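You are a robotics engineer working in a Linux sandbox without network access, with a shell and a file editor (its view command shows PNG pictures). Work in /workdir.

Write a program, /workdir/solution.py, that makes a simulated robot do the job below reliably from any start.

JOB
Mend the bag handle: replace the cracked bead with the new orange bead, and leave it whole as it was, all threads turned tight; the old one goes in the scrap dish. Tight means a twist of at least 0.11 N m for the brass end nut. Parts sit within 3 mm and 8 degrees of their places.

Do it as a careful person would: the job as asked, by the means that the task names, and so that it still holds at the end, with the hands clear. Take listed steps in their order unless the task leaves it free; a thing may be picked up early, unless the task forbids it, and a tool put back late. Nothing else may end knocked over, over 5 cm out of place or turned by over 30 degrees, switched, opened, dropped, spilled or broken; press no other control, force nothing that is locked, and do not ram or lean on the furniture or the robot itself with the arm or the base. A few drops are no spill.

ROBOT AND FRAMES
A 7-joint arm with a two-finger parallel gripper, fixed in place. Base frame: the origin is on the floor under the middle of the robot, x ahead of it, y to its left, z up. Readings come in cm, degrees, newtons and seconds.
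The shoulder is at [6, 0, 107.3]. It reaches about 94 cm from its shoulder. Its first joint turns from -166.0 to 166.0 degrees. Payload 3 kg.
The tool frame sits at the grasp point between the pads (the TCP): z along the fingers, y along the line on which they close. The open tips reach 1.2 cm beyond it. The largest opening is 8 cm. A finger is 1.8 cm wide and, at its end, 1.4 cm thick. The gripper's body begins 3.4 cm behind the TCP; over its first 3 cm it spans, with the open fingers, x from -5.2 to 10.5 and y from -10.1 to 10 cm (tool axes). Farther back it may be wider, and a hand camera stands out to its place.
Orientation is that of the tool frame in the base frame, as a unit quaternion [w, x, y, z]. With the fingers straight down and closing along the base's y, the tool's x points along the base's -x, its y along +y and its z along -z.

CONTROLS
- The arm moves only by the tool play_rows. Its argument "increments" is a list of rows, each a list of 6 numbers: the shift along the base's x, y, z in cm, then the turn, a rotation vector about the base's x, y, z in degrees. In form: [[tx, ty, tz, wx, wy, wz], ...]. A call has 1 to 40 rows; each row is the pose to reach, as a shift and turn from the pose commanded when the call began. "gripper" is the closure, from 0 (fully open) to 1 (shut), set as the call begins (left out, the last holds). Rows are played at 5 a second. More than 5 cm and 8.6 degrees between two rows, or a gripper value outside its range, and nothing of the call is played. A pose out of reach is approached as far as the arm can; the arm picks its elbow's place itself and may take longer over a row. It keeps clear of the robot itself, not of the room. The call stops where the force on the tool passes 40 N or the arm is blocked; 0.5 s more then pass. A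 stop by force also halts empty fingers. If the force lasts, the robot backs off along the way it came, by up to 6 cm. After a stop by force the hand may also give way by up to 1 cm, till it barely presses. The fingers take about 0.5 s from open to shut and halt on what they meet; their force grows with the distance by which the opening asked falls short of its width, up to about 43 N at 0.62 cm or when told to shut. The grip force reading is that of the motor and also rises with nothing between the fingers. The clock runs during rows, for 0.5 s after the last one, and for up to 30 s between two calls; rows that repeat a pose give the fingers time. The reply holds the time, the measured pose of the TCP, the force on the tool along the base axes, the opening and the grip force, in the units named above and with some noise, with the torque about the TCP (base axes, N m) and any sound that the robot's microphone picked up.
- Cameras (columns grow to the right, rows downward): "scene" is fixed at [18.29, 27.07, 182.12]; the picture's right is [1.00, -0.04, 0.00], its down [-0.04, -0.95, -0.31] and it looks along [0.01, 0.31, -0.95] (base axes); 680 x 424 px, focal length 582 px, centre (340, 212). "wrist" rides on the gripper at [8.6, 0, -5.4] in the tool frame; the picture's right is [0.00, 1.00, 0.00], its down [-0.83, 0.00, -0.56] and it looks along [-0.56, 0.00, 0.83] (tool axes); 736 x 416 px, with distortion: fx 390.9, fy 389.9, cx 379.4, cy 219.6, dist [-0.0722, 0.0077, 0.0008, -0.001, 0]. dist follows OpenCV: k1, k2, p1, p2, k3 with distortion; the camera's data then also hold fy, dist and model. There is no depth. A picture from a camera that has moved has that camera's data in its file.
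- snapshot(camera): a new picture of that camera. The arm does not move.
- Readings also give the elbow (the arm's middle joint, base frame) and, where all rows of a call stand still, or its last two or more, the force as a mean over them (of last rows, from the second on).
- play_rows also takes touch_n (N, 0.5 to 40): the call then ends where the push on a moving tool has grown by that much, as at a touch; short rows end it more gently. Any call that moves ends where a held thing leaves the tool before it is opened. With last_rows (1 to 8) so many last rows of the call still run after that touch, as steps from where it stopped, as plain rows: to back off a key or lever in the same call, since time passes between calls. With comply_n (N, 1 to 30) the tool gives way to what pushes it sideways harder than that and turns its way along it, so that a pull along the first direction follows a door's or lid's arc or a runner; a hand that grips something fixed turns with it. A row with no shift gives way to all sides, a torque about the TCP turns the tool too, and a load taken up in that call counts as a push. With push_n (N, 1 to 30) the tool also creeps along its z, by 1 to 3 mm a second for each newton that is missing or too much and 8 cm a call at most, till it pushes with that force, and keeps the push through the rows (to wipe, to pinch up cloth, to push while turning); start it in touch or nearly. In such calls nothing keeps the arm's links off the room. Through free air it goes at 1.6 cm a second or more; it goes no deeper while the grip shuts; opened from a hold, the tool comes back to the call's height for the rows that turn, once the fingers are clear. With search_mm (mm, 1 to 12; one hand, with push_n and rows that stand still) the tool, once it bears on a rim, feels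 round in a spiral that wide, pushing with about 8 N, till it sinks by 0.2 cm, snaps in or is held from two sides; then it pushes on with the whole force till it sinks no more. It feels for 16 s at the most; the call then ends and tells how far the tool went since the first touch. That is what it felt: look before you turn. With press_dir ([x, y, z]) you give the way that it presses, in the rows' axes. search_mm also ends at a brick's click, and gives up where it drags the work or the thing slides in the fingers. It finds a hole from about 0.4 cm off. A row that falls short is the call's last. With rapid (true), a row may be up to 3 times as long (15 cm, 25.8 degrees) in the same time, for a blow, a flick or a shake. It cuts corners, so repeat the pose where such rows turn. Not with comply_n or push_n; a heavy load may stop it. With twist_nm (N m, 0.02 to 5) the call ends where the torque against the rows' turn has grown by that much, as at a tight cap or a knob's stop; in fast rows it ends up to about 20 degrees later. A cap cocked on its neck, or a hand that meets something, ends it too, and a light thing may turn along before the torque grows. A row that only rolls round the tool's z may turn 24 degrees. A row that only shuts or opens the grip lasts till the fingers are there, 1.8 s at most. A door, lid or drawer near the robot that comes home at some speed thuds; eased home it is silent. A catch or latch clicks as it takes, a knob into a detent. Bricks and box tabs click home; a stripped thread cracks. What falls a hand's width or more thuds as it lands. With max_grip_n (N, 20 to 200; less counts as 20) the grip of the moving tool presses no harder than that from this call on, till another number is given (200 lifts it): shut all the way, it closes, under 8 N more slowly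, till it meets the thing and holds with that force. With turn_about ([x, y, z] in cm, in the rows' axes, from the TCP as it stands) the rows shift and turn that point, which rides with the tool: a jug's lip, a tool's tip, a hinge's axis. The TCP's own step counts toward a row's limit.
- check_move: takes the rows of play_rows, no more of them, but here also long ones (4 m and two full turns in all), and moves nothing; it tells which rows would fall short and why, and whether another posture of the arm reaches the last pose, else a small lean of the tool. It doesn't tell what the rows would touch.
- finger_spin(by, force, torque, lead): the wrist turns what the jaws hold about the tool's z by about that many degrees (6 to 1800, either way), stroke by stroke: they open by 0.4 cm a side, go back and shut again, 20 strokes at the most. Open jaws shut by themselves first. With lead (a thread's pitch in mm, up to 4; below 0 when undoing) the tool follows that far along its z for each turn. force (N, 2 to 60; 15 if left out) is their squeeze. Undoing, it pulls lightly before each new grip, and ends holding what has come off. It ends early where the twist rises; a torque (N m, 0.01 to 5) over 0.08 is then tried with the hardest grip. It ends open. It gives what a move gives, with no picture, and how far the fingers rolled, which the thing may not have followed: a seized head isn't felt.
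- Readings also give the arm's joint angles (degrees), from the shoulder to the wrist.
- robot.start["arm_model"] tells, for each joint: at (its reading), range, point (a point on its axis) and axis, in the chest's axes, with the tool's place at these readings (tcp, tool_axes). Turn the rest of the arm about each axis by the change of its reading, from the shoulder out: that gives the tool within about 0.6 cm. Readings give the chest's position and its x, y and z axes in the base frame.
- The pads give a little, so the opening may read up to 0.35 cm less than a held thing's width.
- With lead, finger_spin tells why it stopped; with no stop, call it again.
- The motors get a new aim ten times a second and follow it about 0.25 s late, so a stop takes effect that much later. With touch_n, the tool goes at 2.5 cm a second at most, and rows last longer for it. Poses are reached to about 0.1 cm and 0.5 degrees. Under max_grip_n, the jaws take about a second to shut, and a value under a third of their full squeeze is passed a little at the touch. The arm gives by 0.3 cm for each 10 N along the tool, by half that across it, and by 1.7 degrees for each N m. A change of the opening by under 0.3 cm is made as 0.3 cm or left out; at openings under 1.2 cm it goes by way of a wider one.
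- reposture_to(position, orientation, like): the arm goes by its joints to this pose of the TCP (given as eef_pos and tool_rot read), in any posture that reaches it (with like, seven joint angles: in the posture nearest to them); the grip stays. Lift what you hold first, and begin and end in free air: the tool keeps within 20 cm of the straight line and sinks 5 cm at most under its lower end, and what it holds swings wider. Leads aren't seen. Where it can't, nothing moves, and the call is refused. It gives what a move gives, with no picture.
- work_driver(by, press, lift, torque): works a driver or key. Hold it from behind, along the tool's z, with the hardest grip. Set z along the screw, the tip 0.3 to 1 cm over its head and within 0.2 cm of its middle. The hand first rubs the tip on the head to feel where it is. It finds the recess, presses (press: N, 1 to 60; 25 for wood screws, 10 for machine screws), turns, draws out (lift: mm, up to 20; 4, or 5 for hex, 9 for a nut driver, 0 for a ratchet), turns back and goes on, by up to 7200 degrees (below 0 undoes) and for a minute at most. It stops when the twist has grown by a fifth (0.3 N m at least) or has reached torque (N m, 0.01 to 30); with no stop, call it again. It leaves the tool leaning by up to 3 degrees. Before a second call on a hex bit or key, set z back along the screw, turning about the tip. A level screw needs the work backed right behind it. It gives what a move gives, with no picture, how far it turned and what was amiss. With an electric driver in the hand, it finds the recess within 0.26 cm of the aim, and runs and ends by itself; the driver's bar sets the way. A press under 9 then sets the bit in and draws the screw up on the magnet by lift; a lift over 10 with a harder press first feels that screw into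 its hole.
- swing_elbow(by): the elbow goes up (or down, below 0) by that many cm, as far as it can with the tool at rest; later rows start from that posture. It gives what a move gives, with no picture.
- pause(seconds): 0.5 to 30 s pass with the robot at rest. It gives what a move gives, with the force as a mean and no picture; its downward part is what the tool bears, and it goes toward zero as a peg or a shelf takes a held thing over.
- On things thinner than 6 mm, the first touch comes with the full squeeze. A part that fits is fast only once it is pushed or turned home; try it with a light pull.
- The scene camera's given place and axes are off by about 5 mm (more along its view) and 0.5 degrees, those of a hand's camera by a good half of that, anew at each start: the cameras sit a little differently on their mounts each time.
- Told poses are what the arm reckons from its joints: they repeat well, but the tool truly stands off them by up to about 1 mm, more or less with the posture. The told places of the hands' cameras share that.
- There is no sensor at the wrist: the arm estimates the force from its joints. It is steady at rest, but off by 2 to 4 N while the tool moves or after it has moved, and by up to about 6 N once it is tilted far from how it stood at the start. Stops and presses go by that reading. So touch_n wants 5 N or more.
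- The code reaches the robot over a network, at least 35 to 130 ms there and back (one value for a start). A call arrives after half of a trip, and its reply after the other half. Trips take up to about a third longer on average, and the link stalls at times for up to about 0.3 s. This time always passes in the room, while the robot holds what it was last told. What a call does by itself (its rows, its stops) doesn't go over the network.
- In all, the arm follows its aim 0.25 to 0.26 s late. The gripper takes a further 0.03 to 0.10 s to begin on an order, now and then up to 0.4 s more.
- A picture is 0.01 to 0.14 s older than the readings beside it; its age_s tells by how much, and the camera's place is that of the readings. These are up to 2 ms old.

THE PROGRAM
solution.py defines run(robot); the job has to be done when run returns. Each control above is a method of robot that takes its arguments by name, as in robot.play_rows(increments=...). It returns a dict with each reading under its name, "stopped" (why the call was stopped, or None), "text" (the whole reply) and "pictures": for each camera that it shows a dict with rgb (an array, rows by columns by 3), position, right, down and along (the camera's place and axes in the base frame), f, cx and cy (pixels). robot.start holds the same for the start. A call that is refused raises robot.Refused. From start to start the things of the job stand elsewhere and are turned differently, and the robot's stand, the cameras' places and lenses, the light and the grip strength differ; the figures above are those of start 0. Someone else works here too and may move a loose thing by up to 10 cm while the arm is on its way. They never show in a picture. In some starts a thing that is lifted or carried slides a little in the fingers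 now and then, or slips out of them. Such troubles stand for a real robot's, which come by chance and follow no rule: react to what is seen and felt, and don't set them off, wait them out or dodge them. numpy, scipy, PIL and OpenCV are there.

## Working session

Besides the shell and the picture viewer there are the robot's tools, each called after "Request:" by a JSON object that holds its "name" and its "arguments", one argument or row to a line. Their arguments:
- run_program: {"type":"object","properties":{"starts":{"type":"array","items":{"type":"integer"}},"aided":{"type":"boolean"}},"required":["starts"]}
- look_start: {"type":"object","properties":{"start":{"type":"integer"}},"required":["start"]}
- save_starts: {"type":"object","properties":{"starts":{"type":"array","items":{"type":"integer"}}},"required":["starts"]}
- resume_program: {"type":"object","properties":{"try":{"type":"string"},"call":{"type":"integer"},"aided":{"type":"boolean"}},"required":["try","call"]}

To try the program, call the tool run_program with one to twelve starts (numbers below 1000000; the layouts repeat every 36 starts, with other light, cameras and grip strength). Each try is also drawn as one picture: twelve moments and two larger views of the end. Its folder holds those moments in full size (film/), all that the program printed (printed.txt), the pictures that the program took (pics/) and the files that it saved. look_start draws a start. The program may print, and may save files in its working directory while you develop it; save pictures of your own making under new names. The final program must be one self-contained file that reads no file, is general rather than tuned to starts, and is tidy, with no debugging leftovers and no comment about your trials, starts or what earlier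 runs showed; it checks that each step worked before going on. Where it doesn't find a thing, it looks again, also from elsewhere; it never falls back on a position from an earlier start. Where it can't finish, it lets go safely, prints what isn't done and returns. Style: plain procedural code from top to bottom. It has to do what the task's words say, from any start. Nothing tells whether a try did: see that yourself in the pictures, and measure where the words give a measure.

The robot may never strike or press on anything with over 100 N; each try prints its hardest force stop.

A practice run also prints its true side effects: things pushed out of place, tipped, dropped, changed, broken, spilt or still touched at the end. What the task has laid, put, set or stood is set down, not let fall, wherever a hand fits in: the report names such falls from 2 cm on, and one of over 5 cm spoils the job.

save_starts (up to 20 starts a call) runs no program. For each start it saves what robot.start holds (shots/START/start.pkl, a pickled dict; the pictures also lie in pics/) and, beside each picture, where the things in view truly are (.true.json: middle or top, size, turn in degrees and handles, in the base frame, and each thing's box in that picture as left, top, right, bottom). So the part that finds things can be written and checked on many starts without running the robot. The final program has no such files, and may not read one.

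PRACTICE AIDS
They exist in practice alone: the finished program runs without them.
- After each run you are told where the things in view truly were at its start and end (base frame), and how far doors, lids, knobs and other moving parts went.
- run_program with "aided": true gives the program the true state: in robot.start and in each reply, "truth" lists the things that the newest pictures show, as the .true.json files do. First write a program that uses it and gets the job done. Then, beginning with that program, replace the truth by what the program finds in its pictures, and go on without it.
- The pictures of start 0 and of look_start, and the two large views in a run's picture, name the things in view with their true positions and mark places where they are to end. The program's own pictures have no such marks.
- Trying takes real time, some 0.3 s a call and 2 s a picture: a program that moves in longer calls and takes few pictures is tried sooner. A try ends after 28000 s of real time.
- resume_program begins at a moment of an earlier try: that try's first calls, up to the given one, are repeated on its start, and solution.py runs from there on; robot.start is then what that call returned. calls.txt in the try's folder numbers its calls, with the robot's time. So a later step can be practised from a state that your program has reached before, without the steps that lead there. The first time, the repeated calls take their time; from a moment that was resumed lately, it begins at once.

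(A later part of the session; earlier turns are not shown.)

```bash
cd /workdir; ls; ls dev tmp; cat dev/e5.py; cat tmp/log.sh; cat tmp/dv.py
```

```text
dev
mk.sh
mkx.sh
pics
runs
shots
solution.py
start0
tmp
dev:
e1.py
e2.py
e3.py
e4.py
e5.py
lib0.py
p1_head.py
p1_head_v0.py
p2_motion.py
p3_job.py
p4_debug.py
t1.py
t2.py
t3.py
t4.py
t5.py
t6.py

tmp:
a.py
c.png
col.py
crops.py
dbg.py
dv.py
g0.png
g1.png
g2.png
g3.png
kin.py
log.sh
m.png
mont.py
reach.py
tc.py
ts.py
tv.py
w.py


def run(robot):
    hand = {"robot": robot, "held": None, "mount": np.zeros(6), "table": None}
    site = {"loose": {}}
    note(hand, robot.start)
    find_handle(hand, site)
    def tr(tag):
        r = robot.snapshot(camera="wrist")
        print("RES", tag, hand["place"], _short(hand["axes"]), [(t["centre"], t["yaw"], t["tilt"], t["foot_top_z"]) for t in r["truth"] if "nut" in t["name"]])
    place = at_height(site["handle"], NUT_Z)
    axes = tool_axes(place, -180, upward(0))
    target = place - axes @ NUT_GRASP
    set_gap(hand, 3.4)
    note(hand, robot.swing_elbow(by=20))
    travel(hand, target + 3.5 * UP, axes)
    move(hand, target + 1.5 * UP, axes, pace=1.0)
    move(hand, target, axes, pace=0.6)
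    tr("start")
    for _ in range(6):
        r = spin(hand, by=-1800, lead=-0.8, force=15)
        tr("undo")
        if "come off" in (r["stopped"] or ""): break
    grip(hand, "nut", hand["place"] + hand["axes"] @ (NUT_GRASP + [0, 0, .3]))
    move(hand, at_height(hand["place"], CARRY_Z), pace=0.6)
    handle = site["handle"]
    move(hand, at_height(handle, CARRY_Z) - 8 * heading(bearing(handle)))
    move(hand, hand["place"], axes)
    note(hand, robot.swing_elbow(by=20))
    travel(hand, at_height(handle, CARRY_Z) - 2 * heading(bearing(handle)), axes)
    pic = look(hand)
    sight_held(hand, pic)
    rod = rod_place(bare_of_held(hand, pic), site, 5)
    tip = at_height(rod, ROD_TOP) - axes @ hand["held"]["at"]
    for height in (1.0, 0.3):
        move(hand, tip + height * UP, axes, pace=0.6)
    tr("above")
    move(hand, tip - 0.9 * UP, axes, pace=0.15, touch_n=6)
    tr("touch")
    hand["held"] = None
    note(hand, robot.play_rows(increments=[[0] * 6], max_grip_n=200))
    for _ in range(5):
        r = spin(hand, by=1800, lead=0.8, force=15, torque=0.18)
        tr("do")
        if r["stopped"]: break
    set_gap(hand, 4.0)
    rise(hand, CARRY_Z + 1)
    tr("end")
#!/bin/sh
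# log.sh RUN [from] [to]
sed -e 's/ *|* *joints allow a turn[^]]*\]//' -e 's/mean force: \[[^]]*\]//' -e 's/\(snap [a-z]*\) \[.*/\1/' -e 's/shape //' -e 's/  */ /g' /workdir/runs/$1/printed.txt | awk -v a="#${2:-1} " -v b="#${3:-99999} " 'index($0,a){p=1} p{print} index($0,b){exit}' | cut -c1-${W:-260}
import sys,glob,json,pickle,cv2,numpy as np,re,time
exec(open('/workdir/dev/p1_head.py').read()+open('/workdir/dev/p2_motion.py').read()+open('/workdir/dev/p3_job.py').read())
np.set_printoptions(precision=3,suppress=True,linewidth=200)
_C={}
def files(run):
    if run not in _C:
        calls=[int(m) for m in re.findall(r'#(\d+) snap',open(f'/workdir/runs/{run}/printed.txt').read())]
        fs=[f for f in sorted(glob.glob(f'/workdir/runs/{run}/pics/*.png')) if '/000_' not in f]
        _C[run]=dict(zip(calls,fs[len(fs)-len(calls):])),pickle.load(open(f'/workdir/runs/{run}/state.pkl','rb'))
    return _C[run]
def rawpic(run,n):
    f=files(run)[0][n];d=json.load(open(f[:-3]+'json'));d['rgb']=cv2.imread(f)[...,::-1];return d
def get(run,n):
    "-> pic, hand, site as the program had them"
    hand,site=files(run)[1][n];hand=dict(hand)
    class R:
        def snapshot(s,camera): return {'pictures':{camera:rawpic(run,n)}}
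    hand['robot']=R()
    return (look(hand) if 'wrist' in files(run)[0][n] else look_scene(hand)),hand,site
def draw(pic,shape=(),k=3,half=(70,70),mid=None,label=''):
    if mid is None:
        px=np.vstack([project(pic,p) for p,_ in shape]);mid=(px.min(0)+px.max(0))/2
    c=np.array(mid);half=np.array(half)
    M=np.float32([[k,0,(half[0]-c[0])*k],[0,k,(half[1]-c[1])*k]])
    im=cv2.warpAffine(np.ascontiguousarray(pic['rgb'][...,::-1]).astype(np.uint8),M,tuple(int(2*h*k) for h in half),flags=cv2.INTER_CUBIC)
    for p,kind in shape:
        a,b,_=stations(project(pic,p))
        for u in mark_pixels(pic,p,a,b): cv2.circle(im,tuple(int(v) for v in np.round((u-c+half)*k*16)),12,(255,0,255) if kind!='cover' else (255,255,0),-1,cv2.LINE_AA,4)
    cv2.putText(im,str(label),(3,14),0,.45,(0,255,255),1);return im
def full(run,n,k=.7):
    im=cv2.resize(cv2.imread(files(run)[0][n]),(int(736*k),int(416*k)),interpolation=cv2.INTER_AREA);cv2.putText(im,f'{run[4:]} #{n}',(3,14),0,.45,(0,255,255),1);return im
def sheet(L,cols,name='/workdir/tmp/c.png'):
    L=list(L)
    while len(L)%cols:L.append(np.zeros_like(L[0]))
    cv2.imwrite(name,np.vstack([np.hstack(L[i:i+cols]) for i in range(0,len(L),cols)]))
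if __name__=='__main__':
    run=sys.argv[1];ns=[int(a) for a in sys.argv[2:]];sheet([full(run,n,.8 if len(ns)>4 else 1) for n in ns],2 if len(ns)<=4 else 3)
```

View /workdir/start0/pics/000_scene.png

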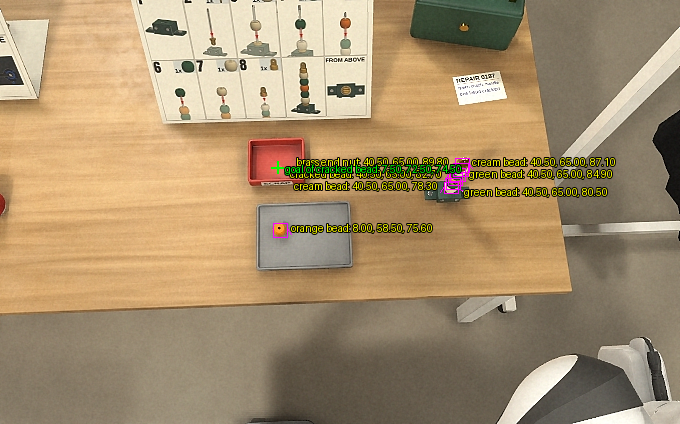

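```bash
cd /workdir && ls runs; ls runs/016_start0; W=200 tmp/log.sh 016_start0 1 75; cat shots/0/pics/*wrist*.true.json | head -c 2500
```

```text
002_start1
004_start0
005_start0
006_start0
007_start0
008_start0
009_start0
014_start0
015_start0
016_start0
016_start1
017_start1
018_start1
019_start1
020_start2
020_start29
020_start4
021_start29
cal.pkl
calls.txt
film
film.png
pics
printed.txt
solution.py
state.pkl
 #1 snap scene
 = spot_handle [ 6. 0. 107.3] 90 -> [[40.8 66. 74. ], 0.76]
 #2 play_r 13 t4 [ 34.7 54.42 104.97] F [-0.4 -0.4 -0.2] gap 7.99 q [ 44 13 20 105 -5 62 3]
 #3 snap wrist
 = spot_handle [40.8 66. 74. ] 8 -> [[40.27 65.47 74. ], 0.85]
 = measure_stack [40.27 65.47 74. ] 5 -> [[40.31 64.93 74. ], 0.92]
 #4 play_r 13 t7 [38.91 62.35 96.15] F [-1.7 -2.1 0.1] gap 7.99 q [57 34 6 87 -4 60 93]
 #5 snap wrist
 #6 play_r 18 t12 [38.92 62.27 96.1 ] F [-0.3 -1.3 -0.7] gap 7.99 q [ 39 37 29 86 -20 62 -39]
 #7 play_r 5 t13 [38.91 62.24 96.11] F [ 0.2 -0.6 -0.7] gap 7.99 q [ 36 39 34 86 -23 63 -67]
 #8 snap wrist
 #9 play_r 13 t16 [37.04 58.75 98.07] F [ 1.8 -2.1 -2.8] gap 7.99 q [ 44 21 26 113 -75 46 -71]
 #10 snap wrist
 #11 play_r 6 t18 [40.26 64.94 95.06] F [ 0.8 -1.3 -1.5] gap 7.99 q [ 47 40 27 85 -54 63 -76]
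 #12 snap wrist
 #13 play_r 19 t23 [39.44 63.17 95.14] F [-0.9 -0.1 0.7] gap 7.99 q [ 45 38 23 84 -16 61 9]
 #14 snap wrist
 = calibrate [{}, {}, {}, {}, {}, {}] [40.31 64.93 74. ] -> [[40.3 65.02 73.98], [ 0.1 0.02 -0.33 0.02 0.11 -0.09], 0.91]
> find_box tray 
 #15 snap scene
 = spot_box tray [40.3 65.02 73.98] 55 -> [[12.5 58.22 74. ], 0, 0.88]
 #16 play_r 18 t28 [15.09 56.35 94.76] F [-0.1 -1.6 -0.9] gap 7.99 q [ 54 20 38 117 -50 65 -51]
 #17 play_r 8 t30 [ 5.68 53.66 94.56] F [-0.1 -2.2 -0.5] gap 7.99 q [ 57 8 42 136 -77 46 -55]
 #18 snap wrist
 = spot_box tray [12.5 58.22 74. ] 30 -> [[12.3 57.42 74. ], 0, 0.91]
 = spot_box dish [12.5 58.22 74. ] 30 -> [[ 7.5 72.42 74. ], 0, 0.67]
 = take_stock [12.5 58.22 74. ] -> {'dish', 'tray'}
= find_box -> {}
> find_part orange 
 #19 play_r 2 t32 [ 5.56 52.89 94.63] F [ 2.4 -1.9 -1.2] gap 7.99 q [ 57 7 42 137 -76 46 -55]
 #20 snap wrist
 = spot_box tray [12.3 57.42 74. ] 30 -> [[12.3 57.42 74. ], 0, 0.91]
 = spot_box dish [12.3 57.42 74. ] 30 -> [[ 7.5 72.42 74. ], 0, 0.67]
 = take_stock [12.3 57.42 74. ] -> {'dish', 'tray'}
 = spot_parts orange [12.3 57.42 74. ] 25 -> [[ 7.9 58.62 75.5 ]]
 = measure_part [ 7.9 58.62 75.6 ] [0. 0. 1.] [1, 0.02, 0.10] -> [[ 7.8 58.45 75.6 ], [ 0. -0. 1.], 0.80]
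= find_part -> [ 7.8 58.45 75.6 ]
> unscrew 
 #21 play_r 2 {'gripper': 0.575} t33 [ 5.56 52.89 94.64] F [ 2.5 -2. -1.2] gap 3.36 q [ 57 7 42 137 -76 46 -55] 
 #22 play_r 18 t38 [30.5 61.62 93.9 ] F [-0.5 -0.4 -1.3] gap 3.36 q [ 48 37 28 87 -24 72 -21]
 #23 play_r 8 t40 [40.36 65.02 93.66] F [ 0.2 -1.3 0.4] gap 3.36 q [ 47 43 22 77 -16 62 8]
 #24 play_r 4 t41 [40.27 65. 91.18] F [-0.1 -2.2 0. ] gap 3.36 q [ 47 45 21 78 -17 60 8]
 #25 play_r 4 t42 [40.29 65.02 89.66] F [-1.1 -0.9 -0.2] gap 3.36 q [ 47 46 20 78 -18 59 9]
 #26 finger {'by': -1800, 'lead': -0.8, 'force': 15} t106 [40.37 65.11 89.98] F [ 0.8 -0.9 -1.5] gap 3.12 q [ 31 55 46 75 -41 67 -191] | fingers rolled: -930.0 | strokes: 6
 #27 finger {'by': -1800, 'lead': -0.8, 'force': 15} t178 [40.38 65.01 90.35] F [-0.2 -0.6 0.2] gap 3.07 q [ 32 54 45 76 -40 66 -191] | fingers rolled: -900.0 | strokes: 6
 #28 finger {'by': -1800, 'lead': -0.8, 'force': 15} t208 [40.32 65.04 91. ] F [-0.8 -1.4 -1.6] gap 1.9 q [ 32 53 45 76 -40 66 -192] STOP it has come off its thread and is still held fingers rolled: -
 #29 play_r 3 {'gripper': 1.0, 'max_grip_n': 25} t209 [40.32 65.04 90.98] F [-0.8 -1.4 -1.6] gap 1.87 q [ 32 53 45 76 -40 66 -192] 
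 = grip nut [40.34 65.03 89.55] -> None
 held [-0. 0. 1.43] axis lean -0.3 side 0.8
 #30 play_r 4 t210 [40.33 65.01 92.64] F [-1.9 -2. -0.4] gap 1.87 q [ 31 52 46 76 -39 68 -192]
 #31 swing_ {'by': 20} t212 [40.33 65.02 92.72] F [-0.6 -0.5 -0.1] gap 1.87 q [ 48 44 20 77 -17 62 -202] out of reach, approached as far as the arm can: row 1
> park 
 > find_box tray 
 #32 play_r 18 t216 [18.57 52.64 94.1 ] F [-1.6 -1.2 -1.2] gap 1.87 q [ 68 9 9 128 -2 43 -53]
 #33 play_r 7 t218 [11.38 48.55 94.6 ] F [ 0.2 -0.9 -0.1] gap 1.87 q [ 72 1 12 138 0 42 0]
 #34 snap wrist
 = spot_box tray [12.3 57.42 74. ] 30 -> [[12.3 57.62 74. ], 0, 0.82]
 = spot_box dish [12.3 57.42 74. ] 30 -> [[16.3 56.42 74. ], 90, 0.30]
 = spot_parts orange [ 7.8 58.45 75.6 ] 2 -> [[ 7.8 58.45 75.5 ]]
 = measure_part [ 7.8 58.45 75.6 ] [0. 0. 1.] [1, 0.02, 0.10] -> [[ 7.84 58.48 75.6 ], [-0. -0. 1.], 0.93]
 = take_stock [12.3 57.42 74. ] -> {'orange', 'tray'}
 = find_box -> {}
 > sight_held 
 = measure_part [11.38 48.54 93.17] [-0.01 0.01 1. ] [0.20, 0.20, 3] -> [[11.26 48.37 92.91], [-0.01 -0.01 1. ], 0.90]
 held [0.18 0.1 1.69] axis lean 1.1 side 0.3
 > set_down [[17.3 60.02 74. ], [17.3 55.22 74. ]] [[ 0.02 0. -1. ]] arr(393, 4) 
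 > roomiest [[[17.45 60.21 76.18], R(-101,1.1)], [[17.33 60.26 76.18], R(-71,1.1)], [[17.53 60.11 76.18], R(-131,1.1)], [[17.21 60.24 76.18], R(-41,1.1)], [[17.54 59.99 76.18], R(-161,1.1)], [[17.45 5
 #35 check every row is in reach
 = roomiest -> [[17.21 55.44 76.18], R(-41,1.1)]
 #36 play_r 9 t221 [17.17 55.45 92.58] F [-2.7 0.1 -0.8] gap 1.87 q [ 70 15 9 123 -4 44 -57]
 #37 play_r 8 t223 [17.17 55.44 78.98] F [-0.5 -0.7 -1.9] gap 1.87 q [ 73 31 6 122 -8 28 -54]
 #38 play_r 6 {'touch_n': 8} t225 [17.21 55.48 76.39] F [-0.3 0.3 -0.3] gap 1.87 q [ 73 35 5 121 -9 26 -54] STOP stopped in row 6: the force on the tool changed by as much as was asked; the commanded 
 #39 play_r 2 {'gripper': 0.6375} t227 [17.2 55.48 76.39] F [-0.4 0.4 -0.7] gap 2.88 q [ 73 35 5 121 -9 26 -54] 
 #40 play_r 6 t228 [17.23 55.45 80.68] F [-1.4 0.4 -0.9] gap 2.88 q [ 72 29 7 123 -8 30 -55]
> pull_off 4 
 #41 play_r 2 {'gripper': 0.5} t229 [17.23 55.44 80.67] F [-1.4 0.4 -0.9] gap 3.96 q [ 72 29 7 123 -8 30 -55] 
 #42 play_r 7 t231 [17.18 55.43 92.57] F [ 0.1 -2.3 1.7] gap 3.96 q [ 69 15 10 123 -5 44 -57]
 #43 play_r 14 t235 [36.98 64.27 92.58] F [ 0.4 -0.9 -1.6] gap 3.96 q [ 75 32 -7 102 -64 38 -72]
 #44 snap wrist
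 = is_on_rod 4 -> True
 = measure_stack [40.3 65.02 73.98] 5 -> [[40.3 65.01 73.98], 0.97]
 #45 play_r 4 t236 [40.14 64.99 92.6 ] F [ 0.9 -3. -2.1] gap 3.96 q [ 72 35 -7 98 -63 36 -75]
 #46 play_r 4 t238 [40.09 64.97 89.28] F [ 1.7 -1.9 -0.1] gap 3.96 q [ 72 38 -7 97 -65 35 -73]
 #47 play_r 4 t239 [40.05 64.96 87.75] F [ 1.8 -1.7 -1. ] gap 3.96 q [ 74 40 -9 96 -65 34 -71]
 #48 play_r 3 {'gripper': 1.0, 'max_grip_n': 25} t241 [40.05 64.96 87.75] F [ 1.9 -1.8 -1. ] gap 2.38 q [ 74 40 -9 96 -65 34 -71] 
 = grip cream [40.3 65.01 87.1 ] -> None
 held [-0.28 0. 0.64] axis lean 45.1 side 0.2
 #49 play_r 8 t243 [40.06 64.92 92.58] F [-0.3 -1. -2.2] gap 2.38 q [ 73 35 -8 98 -62 36 -76]
= pull_off -> True
> park 
 > find_box tray 
 #50 play_r 14 t247 [ 5.52 53.12 94.58] F [ 0.6 -1.3 -1.3] gap 2.38 q [ 91 5 7 137 -74 42 -56]
 #51 snap wrist
 = spot_box tray [12.3 57.62 74. ] 30 -> [[12.3 57.42 74. ], 0, 0.77]
 = spot_box dish [12.3 57.62 74. ] 30 -> [[ 7.5 72.42 74. ], 0, 0.67]
 = spot_parts orange [ 7.84 58.48 75.6 ] 2 -> [[ 7.84 58.48 75.5 ]]
 = measure_part [ 7.84 58.48 75.6 ] [0. 0. 1.] [1, 0.02, 0.10] -> [[ 7.81 58.42 75.6 ], [ 0. -0. 1.], 0.79]
 = spot_parts nut [17.31 55.25 74.71] 2 -> [[17.11 55.45 75.5 ]]
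 = measure_part [17.11 55.45 74.5 ] [0. 0. 1.] [1, 0.02, 0.10] -> [[17.11 55.37 74.5 ], [0. 0. 1.], 0.50]
 = take_stock [12.3 57.62 74. ] -> {'orange', 'dish', 'nut', 'tray'}
 = find_box -> {}
 > sight_held 
 = measure_part [ 5.73 53.26 93.93] [0.01 0. 1. ] [0.30, 0.30, 8] -> [[ 5.75 53.33 93.97], [0.01 0.01 1. ], 0.88]
 held [-0.21 -0.05 0.65] axis lean 45.3 side -0.1
 > set_down [[12.3 59.82 74. ], [12.3 55.02 74. ]] [[ 0.71 -0. -0.7 ]] arr(394, 4) 
 > roomiest [[[12.07 59.6 76.21], R(34,45.3)], [[12.02 59.67 76.21], R(19,45.3)], [[12.14 59.55 76.21], R(49,45.3)], [[11.99 59.75 76.21], R(4,45.3)], [[12.21 59.52 76.21], R(64,45.3)], [[11.99 59.83 
 #52 check every row is in reach
 = roomiest -> [[12.14 54.75 76.21], R(49,45.3)]
 #53 play_r 4 t249 [12.11 54.72 92.56] F [ 0.5 -2.1 -1. ] gap 2.38 q [ 83 9 1 136 -100 24 -53]
 #54 play_r 8 t251 [12.18 54.74 79.1 ] F [-0.3 -0.1 -0.6] gap 2.38 q [ 86 28 0 128 -120 29 -29]
 #55 play_r 7 {'touch_n': 8} t253 [12.19 54.81 76.26] F [-0.7 -1.5 -0.2] gap 2.38 q [ 87 33 -1 126 -123 30 -24] STOP stopped in row 7: the force on the tool changed by as much as was asked; the comman
 #56 play_r 2 {'gripper': 0.575} t254 [12.19 54.81 76.26] F [-0.8 -1.5 -0.5] gap 3.38 q [ 87 33 -1 126 -123 30 -24] 
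 #57 play_r 6 t256 [12.13 54.75 80.72] F [-0.8 -1. -2.4] gap 3.38 q [ 87 26 -2 129 -118 28 -30]
> pull_off 3 
 #58 play_r 2 {'gripper': 0.5} t258 [12.13 54.75 80.71] F [-0.7 -0.9 -2.4] gap 3.98 q [ 87 26 -2 129 -118 28 -30] 
 #59 play_r 7 t260 [12.18 54.65 92.54] F [-0.5 -1.3 -1.7] gap 3.98 q [ 86 9 -2 136 -99 24 -53]
 #60 play_r 10 t262 [36.96 64.32 92.62] F [-0.3 -2.4 -1.8] gap 3.98 q [ 75 32 -7 102 -64 38 -72]
 #61 snap wrist
 = is_on_rod 3 -> True
 = measure_stack [40.3 65.02 73.98] 4 -> [[40.26 64.98 73.98], 0.78]
 #62 play_r 4 t264 [39.99 65.01 92.61] F [ 0.9 -1.8 -2.4] gap 3.98 q [ 72 35 -7 98 -63 36 -76]
 #63 play_r 5 t265 [40.12 64.89 87.06] F [ 0.6 -2.7 -2.7] gap 3.98 q [ 74 41 -10 97 -66 33 -70]
 #64 play_r 4 t267 [40.04 64.97 85.52] F [ 1.4 -1.7 -0.7] gap 3.98 q [ 74 42 -10 96 -66 32 -69]
 #65 play_r 3 {'gripper': 1.0, 'max_grip_n': 25} t269 [40.01 64.95 85.51] F [ 0.1 -1.1 -2.2] gap 2.38 q [ 74 42 -10 96 -66 32 -69] 
 = grip green [40.26 64.98 84.9 ] -> None
 held [-0.25 0.03 0.61] axis lean 44.6 side -0.3
 #66 play_r 12 t272 [40. 64.93 92.57] F [-1.3 -2.1 -1.9] gap 2.38 q [ 73 35 -7 98 -62 36 -76]
= pull_off -> True
> park 
 > find_box tray 
 #67 play_r 14 t275 [ 5.53 52.84 94.69] F [ 0.3 -3.3 -1. ] gap 2.38 q [ 91 5 8 137 -74 43 -56]
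 #68 snap wrist
 = spot_box tray [12.3 57.42 74. ] 30 -> [[12.3 57.42 74. ], 0, 0.76]
 = spot_box dish [12.3 57.42 74. ] 30 -> [[ 7.5 72.42 74. ], 0, 0.66]
 = spot_parts orange [ 7.81 58.42 75.6 ] 2 -> [[ 7.81 58.42 75.5 ]]
 = measure_part [ 7.81 58.42 75.6 ] [0. 0. 1.] [1, 0.02, 0.10] -> [[ 7.81 58.43 75.6 ], [ 0. -0. 1.], 0.79]
 = spot_parts nut [17.11 55.37 74.5 ] 2 -> [[17.11 55.37 75.5 ]]
 = measure_part [17.11 55.37 74.5 ] [0. 0. 1.] [1, 0.02, 0.10] -> [[17.11 55.38 74.5 ], [0. 0. 1.], 0.52]
 = spot_parts cream [12.36 55.08 75.65] 2 -> [[12.36 55.08 75.5 ]]
 = measure_part [12.36 55.08 75.6 ] [0. 0. 1.] [1, 0.02, 0.10] -> [[12.3 55.04 75.6 ], [0. 0. 1.], 0.88]
 = take_stock [12.3 57.42 74. ] -> {'orange', 'cream', 'dish', 'nut', 'tray'}
 = find_box -> {}
 > sight_held 
 = measure_part [ 5.76 52.96 94.08] [-0.02 0. 1. ] [0.30, 0.30, 8] -> [[ 5.8 53.09 94.13], [-0.01 0. 1. ], 0.77]
 held [-0.14 -0.06 0.65] axis lean 44.6 side -0.0
 > set_down [[12.3 59.82 74. ], [17.3 59.82 74. ]] [[ 0.7 -0. -0.71]] arr(395, 4) 
 > roomiest [[[12.05 59.57 76.16], R(34,44.6)], [[11.99 59.64 76.16], R(19,44.6)], [[12.12 59.51 76.16], R(49,44.6)], [[11.96 59.73 76.16], R(4,44.6)], [[12.2 59.47 76.16], R(64,44.6)], [[11.94 59.82 
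 #69 check every row is in reach
 = roomiest -> [[12.12 59.51 76.16], R(49,44.6)]
 #70 play_r 5 t278 [12.13 59.55 92.55] F [-1.2 -1.1 -1.7] gap 2.38 q [ 88 15 -4 127 -92 23 -61]
 #71 play_r 8 t280 [12.12 59.49 78.97] F [-0.4 -1.6 -1.1] gap 2.38 q [ 87 33 -2 120 -113 26 -36]
 #72 play_r 6 {'touch_n': 8} t282 [12.12 59.58 76.2 ] F [-0.6 -1.6 3.1] gap 2.38 q [ 88 38 -2 117 -116 27 -32]
 #73 play_r 2 {'gripper': 0.575} t284 [12.1 59.58 76.2 ] F [-0.6 -1.4 -1. ] gap 3.36 q [ 88 38 -2 117 -116 27 -32] 
 #74 play_r 6 t285 [12.13 59.47 80.44] F [ 0.7 -1.3 -0.2] gap 3.36 q [ 88 31 -2 121 -112 26 -37]
> pull_off 2 
 #75 play_r 2 {'gripper': 0.5} t286 [12.13 59.48 80.44] F [-0.5 -0.5 -1.7] gap 3.96 q [ 88 31 -2 121 -111 26 -37] 
{"time_s": 0.0, "things": [{"name": "cream bead", "centre": [40.5, 65.0, 78.3], "size": [2.5, 2.5, 2.2], "yaw": 0.0, "tilt": 0, "foot_top_z": [77.2, 79.4]}, {"name": "green bead", "centre": [40.5, 65.0, 80.5], "size": [2.5, 2.5, 2.2], "yaw": 0.0, "tilt": 0, "foot_top_z": [79.4, 81.6]}, {"name": "orange bead", "centre": [8.0, 58.5, 75.6], "size": [2.5, 2.5, 2.2], "yaw": 0.0, "tilt": 0, "foot_top_z": [74.5, 76.7]}, {"name": "green bead", "centre": [40.5, 65.0, 84.9], "size": [2.5, 2.5, 2.2], "yaw": 0.0, "tilt": 0, "foot_top_z": [83.8, 86.0]}, {"name": "cream bead", "centre": [40.5, 65.0, 87.1], "size": [2.5, 2.5, 2.2], "yaw": 0.0, "tilt": 0, "foot_top_z": [86.0, 88.2]}, {"name": "brass end nut", "centre": [40.5, 65.0, 89.8], "size": [2.1, 2.1, 3.3], "yaw": 0.0, "tilt": 0, "foot_top_z": [88.2, 91.5]}, {"name": "cracked bead", "centre": [40.5, 65.0, 82.7], "size": [2.5, 2.5, 2.2], "yaw": 0.0, "tilt": 0, "foot_top_z": [81.6, 83.8]}, {"name": "scrap dish", "top": [7.5, 72.5, 74.5], "size": [9.6, 7.6], "yaw": 0.0}]}
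```

```bash
cd /workdir && python3 - <<'E'
import cv2,glob
for s in (1,):
    pass
import numpy as np
best=[]
ims=[]
for s in (0,3,7,13):
    f=glob.glob(f'shots/{s}/pics/*scene.png')[0]
    ims.append(cv2.imread(f))
cv2.imwrite('tmp/c.png',np.vstack([np.hstack(ims[:2]),np.hstack(ims[2:])]))
E
cat runs/021_start29/calls.txt | tail -20; ls runs/021_start29; python3 tmp/dv.py 016_start0 51; cp tmp/c.png tmp/g0.png
```

```text
30 255.7 s play_rows
31 257.2 s play_rows
32 261.4 s play_rows
33 263.9 s play_rows
34 264.7 s swing_elbow
35 266.1 s play_rows
36 266.1 s snapshot
37 267.9 s play_rows
38 269.1 s play_rows
39 269.1 s snapshot
40 271.6 s play_rows
41 271.6 s snapshot
42 272.4 s play_rows
43 341.0 s finger_spin
44 341.1 s snapshot
45 417.2 s finger_spin
46 417.2 s snapshot
47 418.4 s play_rows
48 419.7 s play_rows
49 419.8 s snapshot
cal.pkl
calls.txt
film
film.png
pics
printed.txt
solution.py
state.pkl
```

View /workdir/tmp/g0.png

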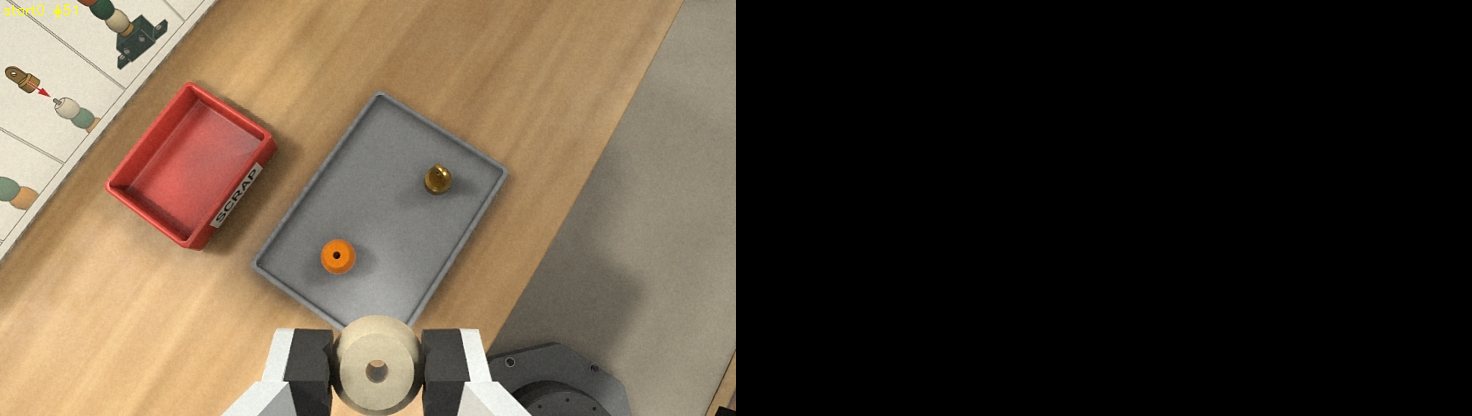

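```bash
cd /workdir && python3 - <<'E'
import cv2,glob
import numpy as np
ims=[]
for s in (5,17,20,22,27,28):
    f=glob.glob(f'shots/{s}/pics/*scene.png')[0]
    ims.append(cv2.resize(cv2.imread(f),(680,424)))
cv2.imwrite('tmp/c.png',np.vstack([np.hstack(ims[:2]),np.hstack(ims[2:4]),np.hstack(ims[4:])]))
E
```

```text
(no output)
```

View /workdir/tmp/c.png

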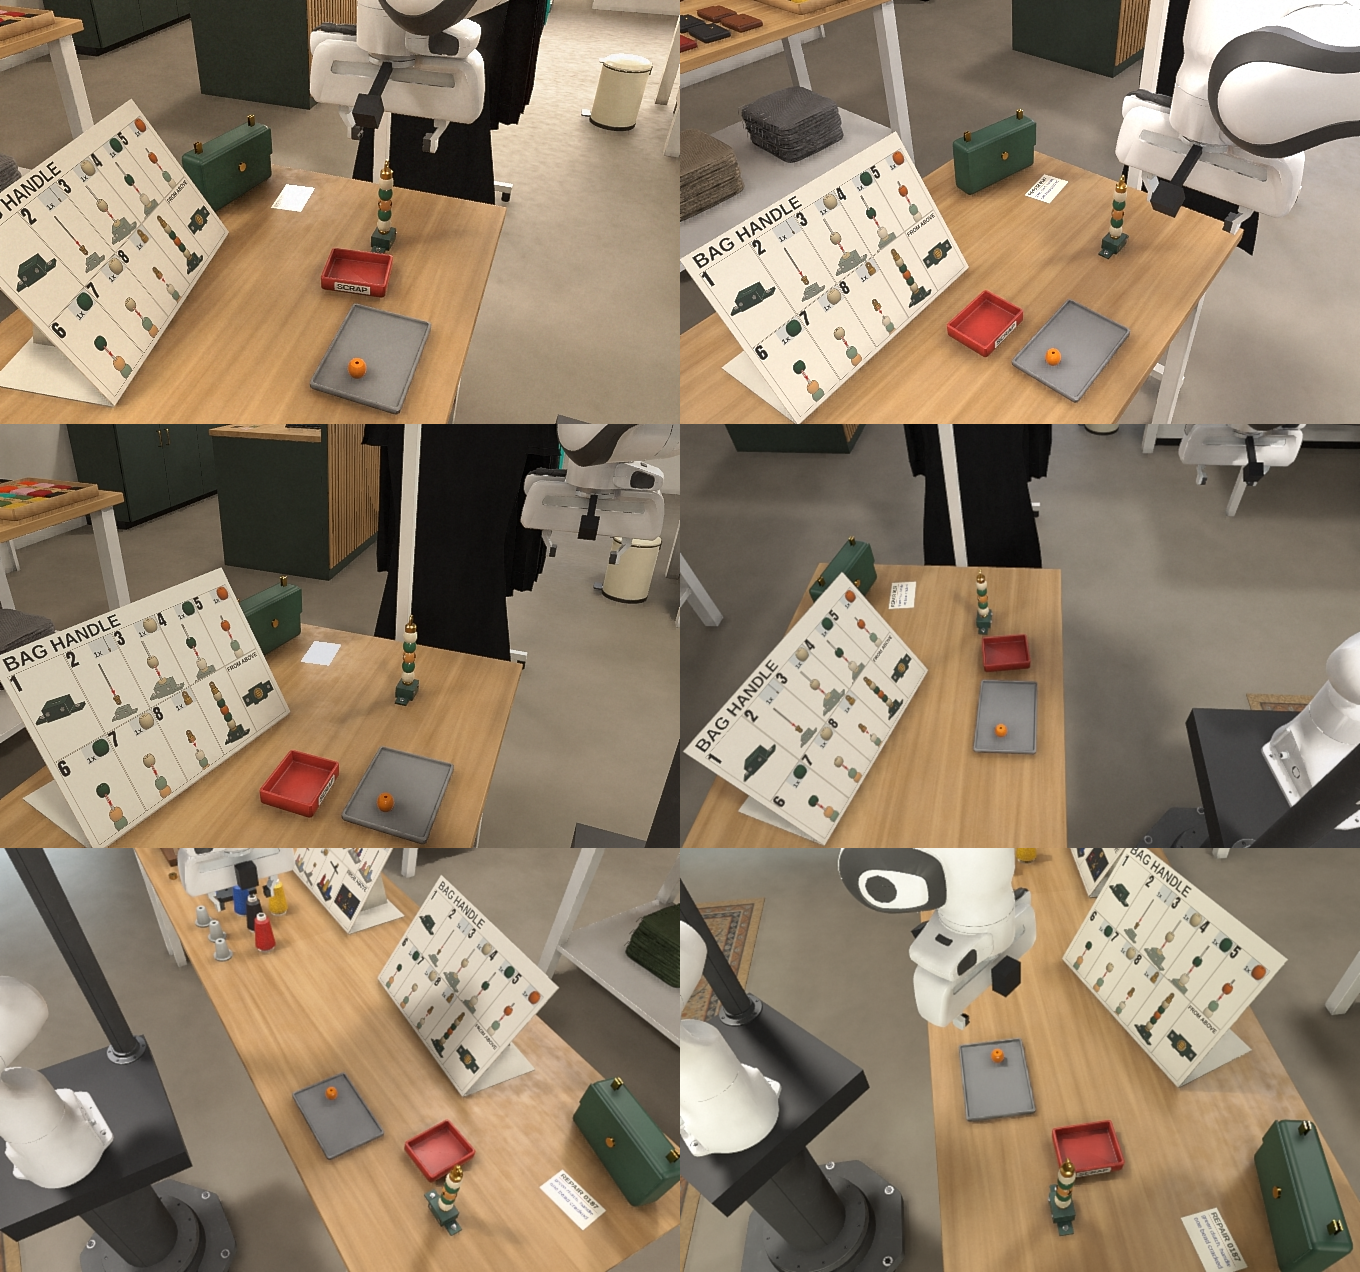

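```bash
cd /workdir && cat dev/e3.py; grep -n -E "search_mm|RES" runs/018_start1/printed.txt runs/017_start1/printed.txt | sed -e 's/ *|* *joints allow a turn[^]]*\]//' -e 's/mean force: \[[^]]*\]//' | cut -c1-420 | head -50
```

```text
def run(robot):
    hand = {"robot": robot, "held": None, "mount": np.zeros(6), "table": None}
    site = {"loose": {}}
    note(hand, robot.start)
    find_handle(hand, site)
    place = at_height(site["handle"], NUT_Z)
    axes = tool_axes(place, -120, upward(0))
    target = place - axes @ NUT_GRASP
    set_gap(hand, 3.4)
    travel(hand, target + 4 * UP, axes)
    move(hand, target + 1.5 * UP, axes, pace=1.0)
    move(hand, target, axes, pace=0.6)
    def tq(tag):
        T = [robot.pause(seconds=0.5) for _ in range(4)]
        r = robot.snapshot(camera="wrist")
        print("RES", tag, "az %.1f" % facing(hand["axes"], 0), "Tz", [t["wrist_torque"][2] for t in T], [(t["yaw"], t["foot_top_z"][0]) for t in r["truth"] if "nut" in t["name"]])
    tq("open")
    note(hand, robot.play_rows(increments=[[0] * 6] * 3, gripper=1.0))
    tq("shut")
    for d in [-3] * 4 + [3] * 4 + [-5] * 8 + [-10] * 10:
        r = robot.play_rows(increments=[[0, 0, 0, 0, 0, d * s] for s in (.34, .67, 1, 1)])
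        note(hand, r)
        if "crack" in r["text"] or "sound" in r["text"]: print("RES", r["text"])
        tq(d)
runs/018_start1/printed.txt:25:RES start [35.46 59.97 89.69] [([35.5, 60.0, 89.8], 0.0, 0, [88.2, 91.5])]
runs/018_start1/printed.txt:27:RES {'by': -720, 'lead': -1.0, 'force': 15} None T [-0.24, -0.06, 0.0] F [-0.6, 0.7, -1.2] s rolled: -720.0 | strokes: 5
runs/018_start1/printed.txt:29:RES after [35.46 60.03 89.87] [([35.5, 60.0, 90.0], -4.0, 0, [88.3, 91.6])]
runs/018_start1/printed.txt:31:RES {'by': -720, 'lead': -1.0, 'force': 15} None T [-0.22, 0.04, 0.02] F [1.1, 0.6, -1.7] s rolled: -720.0 | strokes: 5
runs/018_start1/printed.txt:33:RES after [35.46 60.06 90.17] [([35.5, 60.0, 90.2], -4.0, 0, [88.5, 91.8])]
runs/018_start1/printed.txt:35:RES {'by': -720, 'lead': -1.0, 'force': 15} None T [-0.25, 0.06, -0.03] F [0.7, 1.9, 0.3] s rolled: -720.0 | strokes: 5
runs/018_start1/printed.txt:37:RES after [35.41 60.01 90.47] [([35.5, 60.0, 90.3], -3.0, 0, [88.7, 92.0])]
runs/018_start1/printed.txt:39:RES {'by': -720, 'lead': -1.0, 'force': 15} it has come off its thread and is still held T [-0.27, 0.01, -0.04] F [0.1, 1.0, -1.0] s rolled: -220.0 | strokes: 2 | stopped: it has come off its thread and is still held
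runs/018_start1/printed.txt:41:RES after [35.36 60.18 91.04] [([35.4, 60.1, 90.8], -144.0, 3, [89.1, 92.6])]
runs/018_start1/printed.txt:57:RES above [35.45 59.97 91.29] [([35.4, 60.0, 91.1], -4.0, 2, [89.4, 92.8])]
runs/018_start1/printed.txt:60:RES touch [35.5  59.98 90.47] [([35.5, 60.0, 90.3], -4.0, 0, [88.7, 92.0])]
runs/018_start1/printed.txt:61:#39 play_r 3 {'push_n': 8, 'search_mm': 2} t230 [35.47 59.94 90.46] F [ 2.1  1.5 -0.5] gap 1.86 q [ 71  31  -8 100   6  48  -3] STOP stopped in row 3: it sank and bears again, or is held from two sides; the commanded pose is now the measured one  | the tool went since the first touch: [-0.03, -0.05, 0.0] | stopped in row 3: it sank and bears again, or is held from two sides; the command
runs/018_start1/printed.txt:63:RES searched [35.47 59.94 90.46] [([35.5, 60.0, 90.3], -4.0, 0, [88.7, 92.0])]
runs/018_start1/printed.txt:66:RES {'by': 720, 'lead': 1.0, 'force': 15, 'torque': 0.17} None T [-0.05, -0.07, 0.02] F [-0.3, 0.2, -0.2] s rolled: 720.0 | strokes: 6
runs/018_start1/printed.txt:68:RES after [35.47 59.97 90.36] [([35.5, 60.0, 90.2], -4.0, 0, [88.5, 91.8])]
runs/018_start1/printed.txt:70:RES {'by': 720, 'lead': 1.0, 'force': 15, 'torque': 0.17} None T [-0.01, 0.16, 0.06] F [0.9, -0.2, 0.6] s rolled: 720.0 | strokes: 6
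runs/018_start1/printed.txt:72:RES after [35.52 60.01 90.3 ] [([35.5, 60.0, 90.0], -5.0, 0, [88.3, 91.6])]
runs/018_start1/printed.txt:74:RES {'by': 720, 'lead': 1.0, 'force': 15, 'torque': 0.17} None T [0.06, -0.11, -0.02] F [-0.6, -0.5, -0.5] s rolled: 720.0 | strokes: 6
runs/018_start1/printed.txt:76:RES after [35.51 60.01 90.15] [([35.5, 60.0, 89.8], -5.0, 0, [88.2, 91.5])]
runs/018_start1/printed.txt:78:RES {'by': 720, 'lead': 1.0, 'force': 15, 'torque': 0.17} the twist at the wrist rose to the torque asked for T [-0.03, 0.05, 0.0] F [0.6, 0.1, -0.8] s rolled: 18.0 | strokes: 2 | stopped: the twist at the wrist rose to the torque asked for
runs/018_start1/printed.txt:80:RES after [35.5  60.01 90.15] [([35.5, 60.0, 89.8], -30.0, 0, [88.2, 91.5])]
runs/018_start1/printed.txt:82:RES {'by': 180, 'lead': 1.0, 'force': 15, 'torque': 0.17} the twist at the wrist rose to the torque asked for T [-0.08, -0.05, -0.09] F [-0.1, -0.1, -1.4] s rolled: 2.0 | strokes: 2 | stopped: the twist at the wrist rose to the torque asked for
runs/018_start1/printed.txt:84:RES after [35.53 60.01 90.16] [([35.5, 60.0, 89.8], -34.0, 0, [88.2, 91.5])]
runs/018_start1/printed.txt:88:RES end [35.53 60.02 93.59] [([35.5, 60.0, 89.8], -34.0, 0, [88.2, 91.5])]
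runs/017_start1/printed.txt:78:RES plain 0 0 a off mm [ 0.84 -0.42] bottom 90.55 tilt [-0.21  0.14]
runs/017_start1/printed.txt:80:RES plain 0 0 b off mm [-0.19 -0.32] bottom 89.41 tilt [-0.11  0.15]
runs/017_start1/printed.txt:82:RES plain 0 0 end off mm [ 0.01 -0.22] bottom 88.01 tilt [-0.11  0.15]
runs/017_start1/printed.txt:91:RES plain 0.05 0 a off mm [ 2.16 -0.15] bottom 90.50 tilt [ 0.2  -0.26]
runs/017_start1/printed.txt:93:RES plain 0.05 0 b off mm [ 0.36 -0.99] bottom 89.39 tilt [ 0.18 -0.11]
runs/017_start1/printed.txt:95:RES plain 0.05 0 end off mm [ 0.06 -0.29] bottom 88.01 tilt [ 0.18 -0.11]
runs/017_start1/printed.txt:104:RES plain -0.05 0 a off mm [-0.84 -0.04] bottom 90.43 tilt [-0.19  0.17]
runs/017_start1/printed.txt:106:RES plain -0.05 0 b off mm [-0.84  0.06] bottom 89.35 tilt [-0.19  0.17]
runs/017_start1/printed.txt:108:RES plain -0.05 0 end off mm [-0.84 -0.04] bottom 89.00 tilt [-0.19  0.17]
runs/017_start1/printed.txt:117:RES plain 0 0.05 a off mm [0.42 0.13] bottom 90.56 tilt [ 0.24 -0.19]
runs/017_start1/printed.txt:119:RES plain 0 0.05 b off mm [0.02 0.83] bottom 89.40 tilt [ 0.24 -0.19]
runs/017_start1/printed.txt:121:RES plain 0 0.05 end off mm [0.32 0.83] bottom 88.03 tilt [ 0.24 -0.19]
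runs/017_start1/printed.txt:130:RES plain 0 -0.05 a off mm [ 0.16 -0.32] bottom 90.48 tilt [-0.   -0.09]
runs/017_start1/printed.txt:132:RES plain 0 -0.05 b off mm [ 0.16 -0.32] bottom 89.42 tilt [-0.   -0.09]
runs/017_start1/printed.txt:134:RES plain 0 -0.05 end off mm [-0.14 -0.02] bottom 87.99 tilt [-0.   -0.09]
runs/017_start1/printed.txt:143:RES plain 0.1 0 a off mm [ 1.56 -0.17] bottom 90.50 tilt [ 0.12 -0.1 ]
runs/017_start1/printed.txt:145:RES plain 0.1 0 b off mm [0.45 0.34] bottom 89.37 tilt [ 0.12 -0.14]
runs/017_start1/printed.txt:147:RES plain 0.1 0 end off mm [0.86 0.13] bottom 87.98 tilt [ 0.12 -0.1 ]
runs/017_start1/printed.txt:156:RES plain -0.1 0 a off mm [-1.72  0.27] bottom 90.49 tilt [-0.14  0.08]
runs/017_start1/printed.txt:158:RES plain -0.1 0 b off mm [-1.42 -0.13] bottom 89.42 tilt [-0.14  0.08]
runs/017_start1/printed.txt:160:RES plain -0.1 0 end off mm [-1.22  0.27] bottom 89.00 tilt [-0.14  0.08]
runs/017_start1/printed.txt:169:RES plain 0 0.1 a off mm [-0.18  0.77] bottom 90.54 tilt [-0.06 -0.01]
runs/017_start1/printed.txt:171:RES plain 0 0.1 b off mm [-0.08  1.36] bottom 89.41 tilt [-0.07  0.04]
runs/017_start1/printed.txt:173:RES plain 0 0.1 end off mm [0.12 0.87] bottom 88.93 tilt [-0.06 -0.01]
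runs/017_start1/printed.txt:182:RES plain 0 -0.1 a off mm [ 0.82 -1.02] bottom 90.52 tilt [-0.09  0.09]
runs/017_start1/printed.txt:184:RES plain 0 -0.1 b off mm [ 0.22 -0.82] bottom 89.43 tilt [-0.09  0.09]
```

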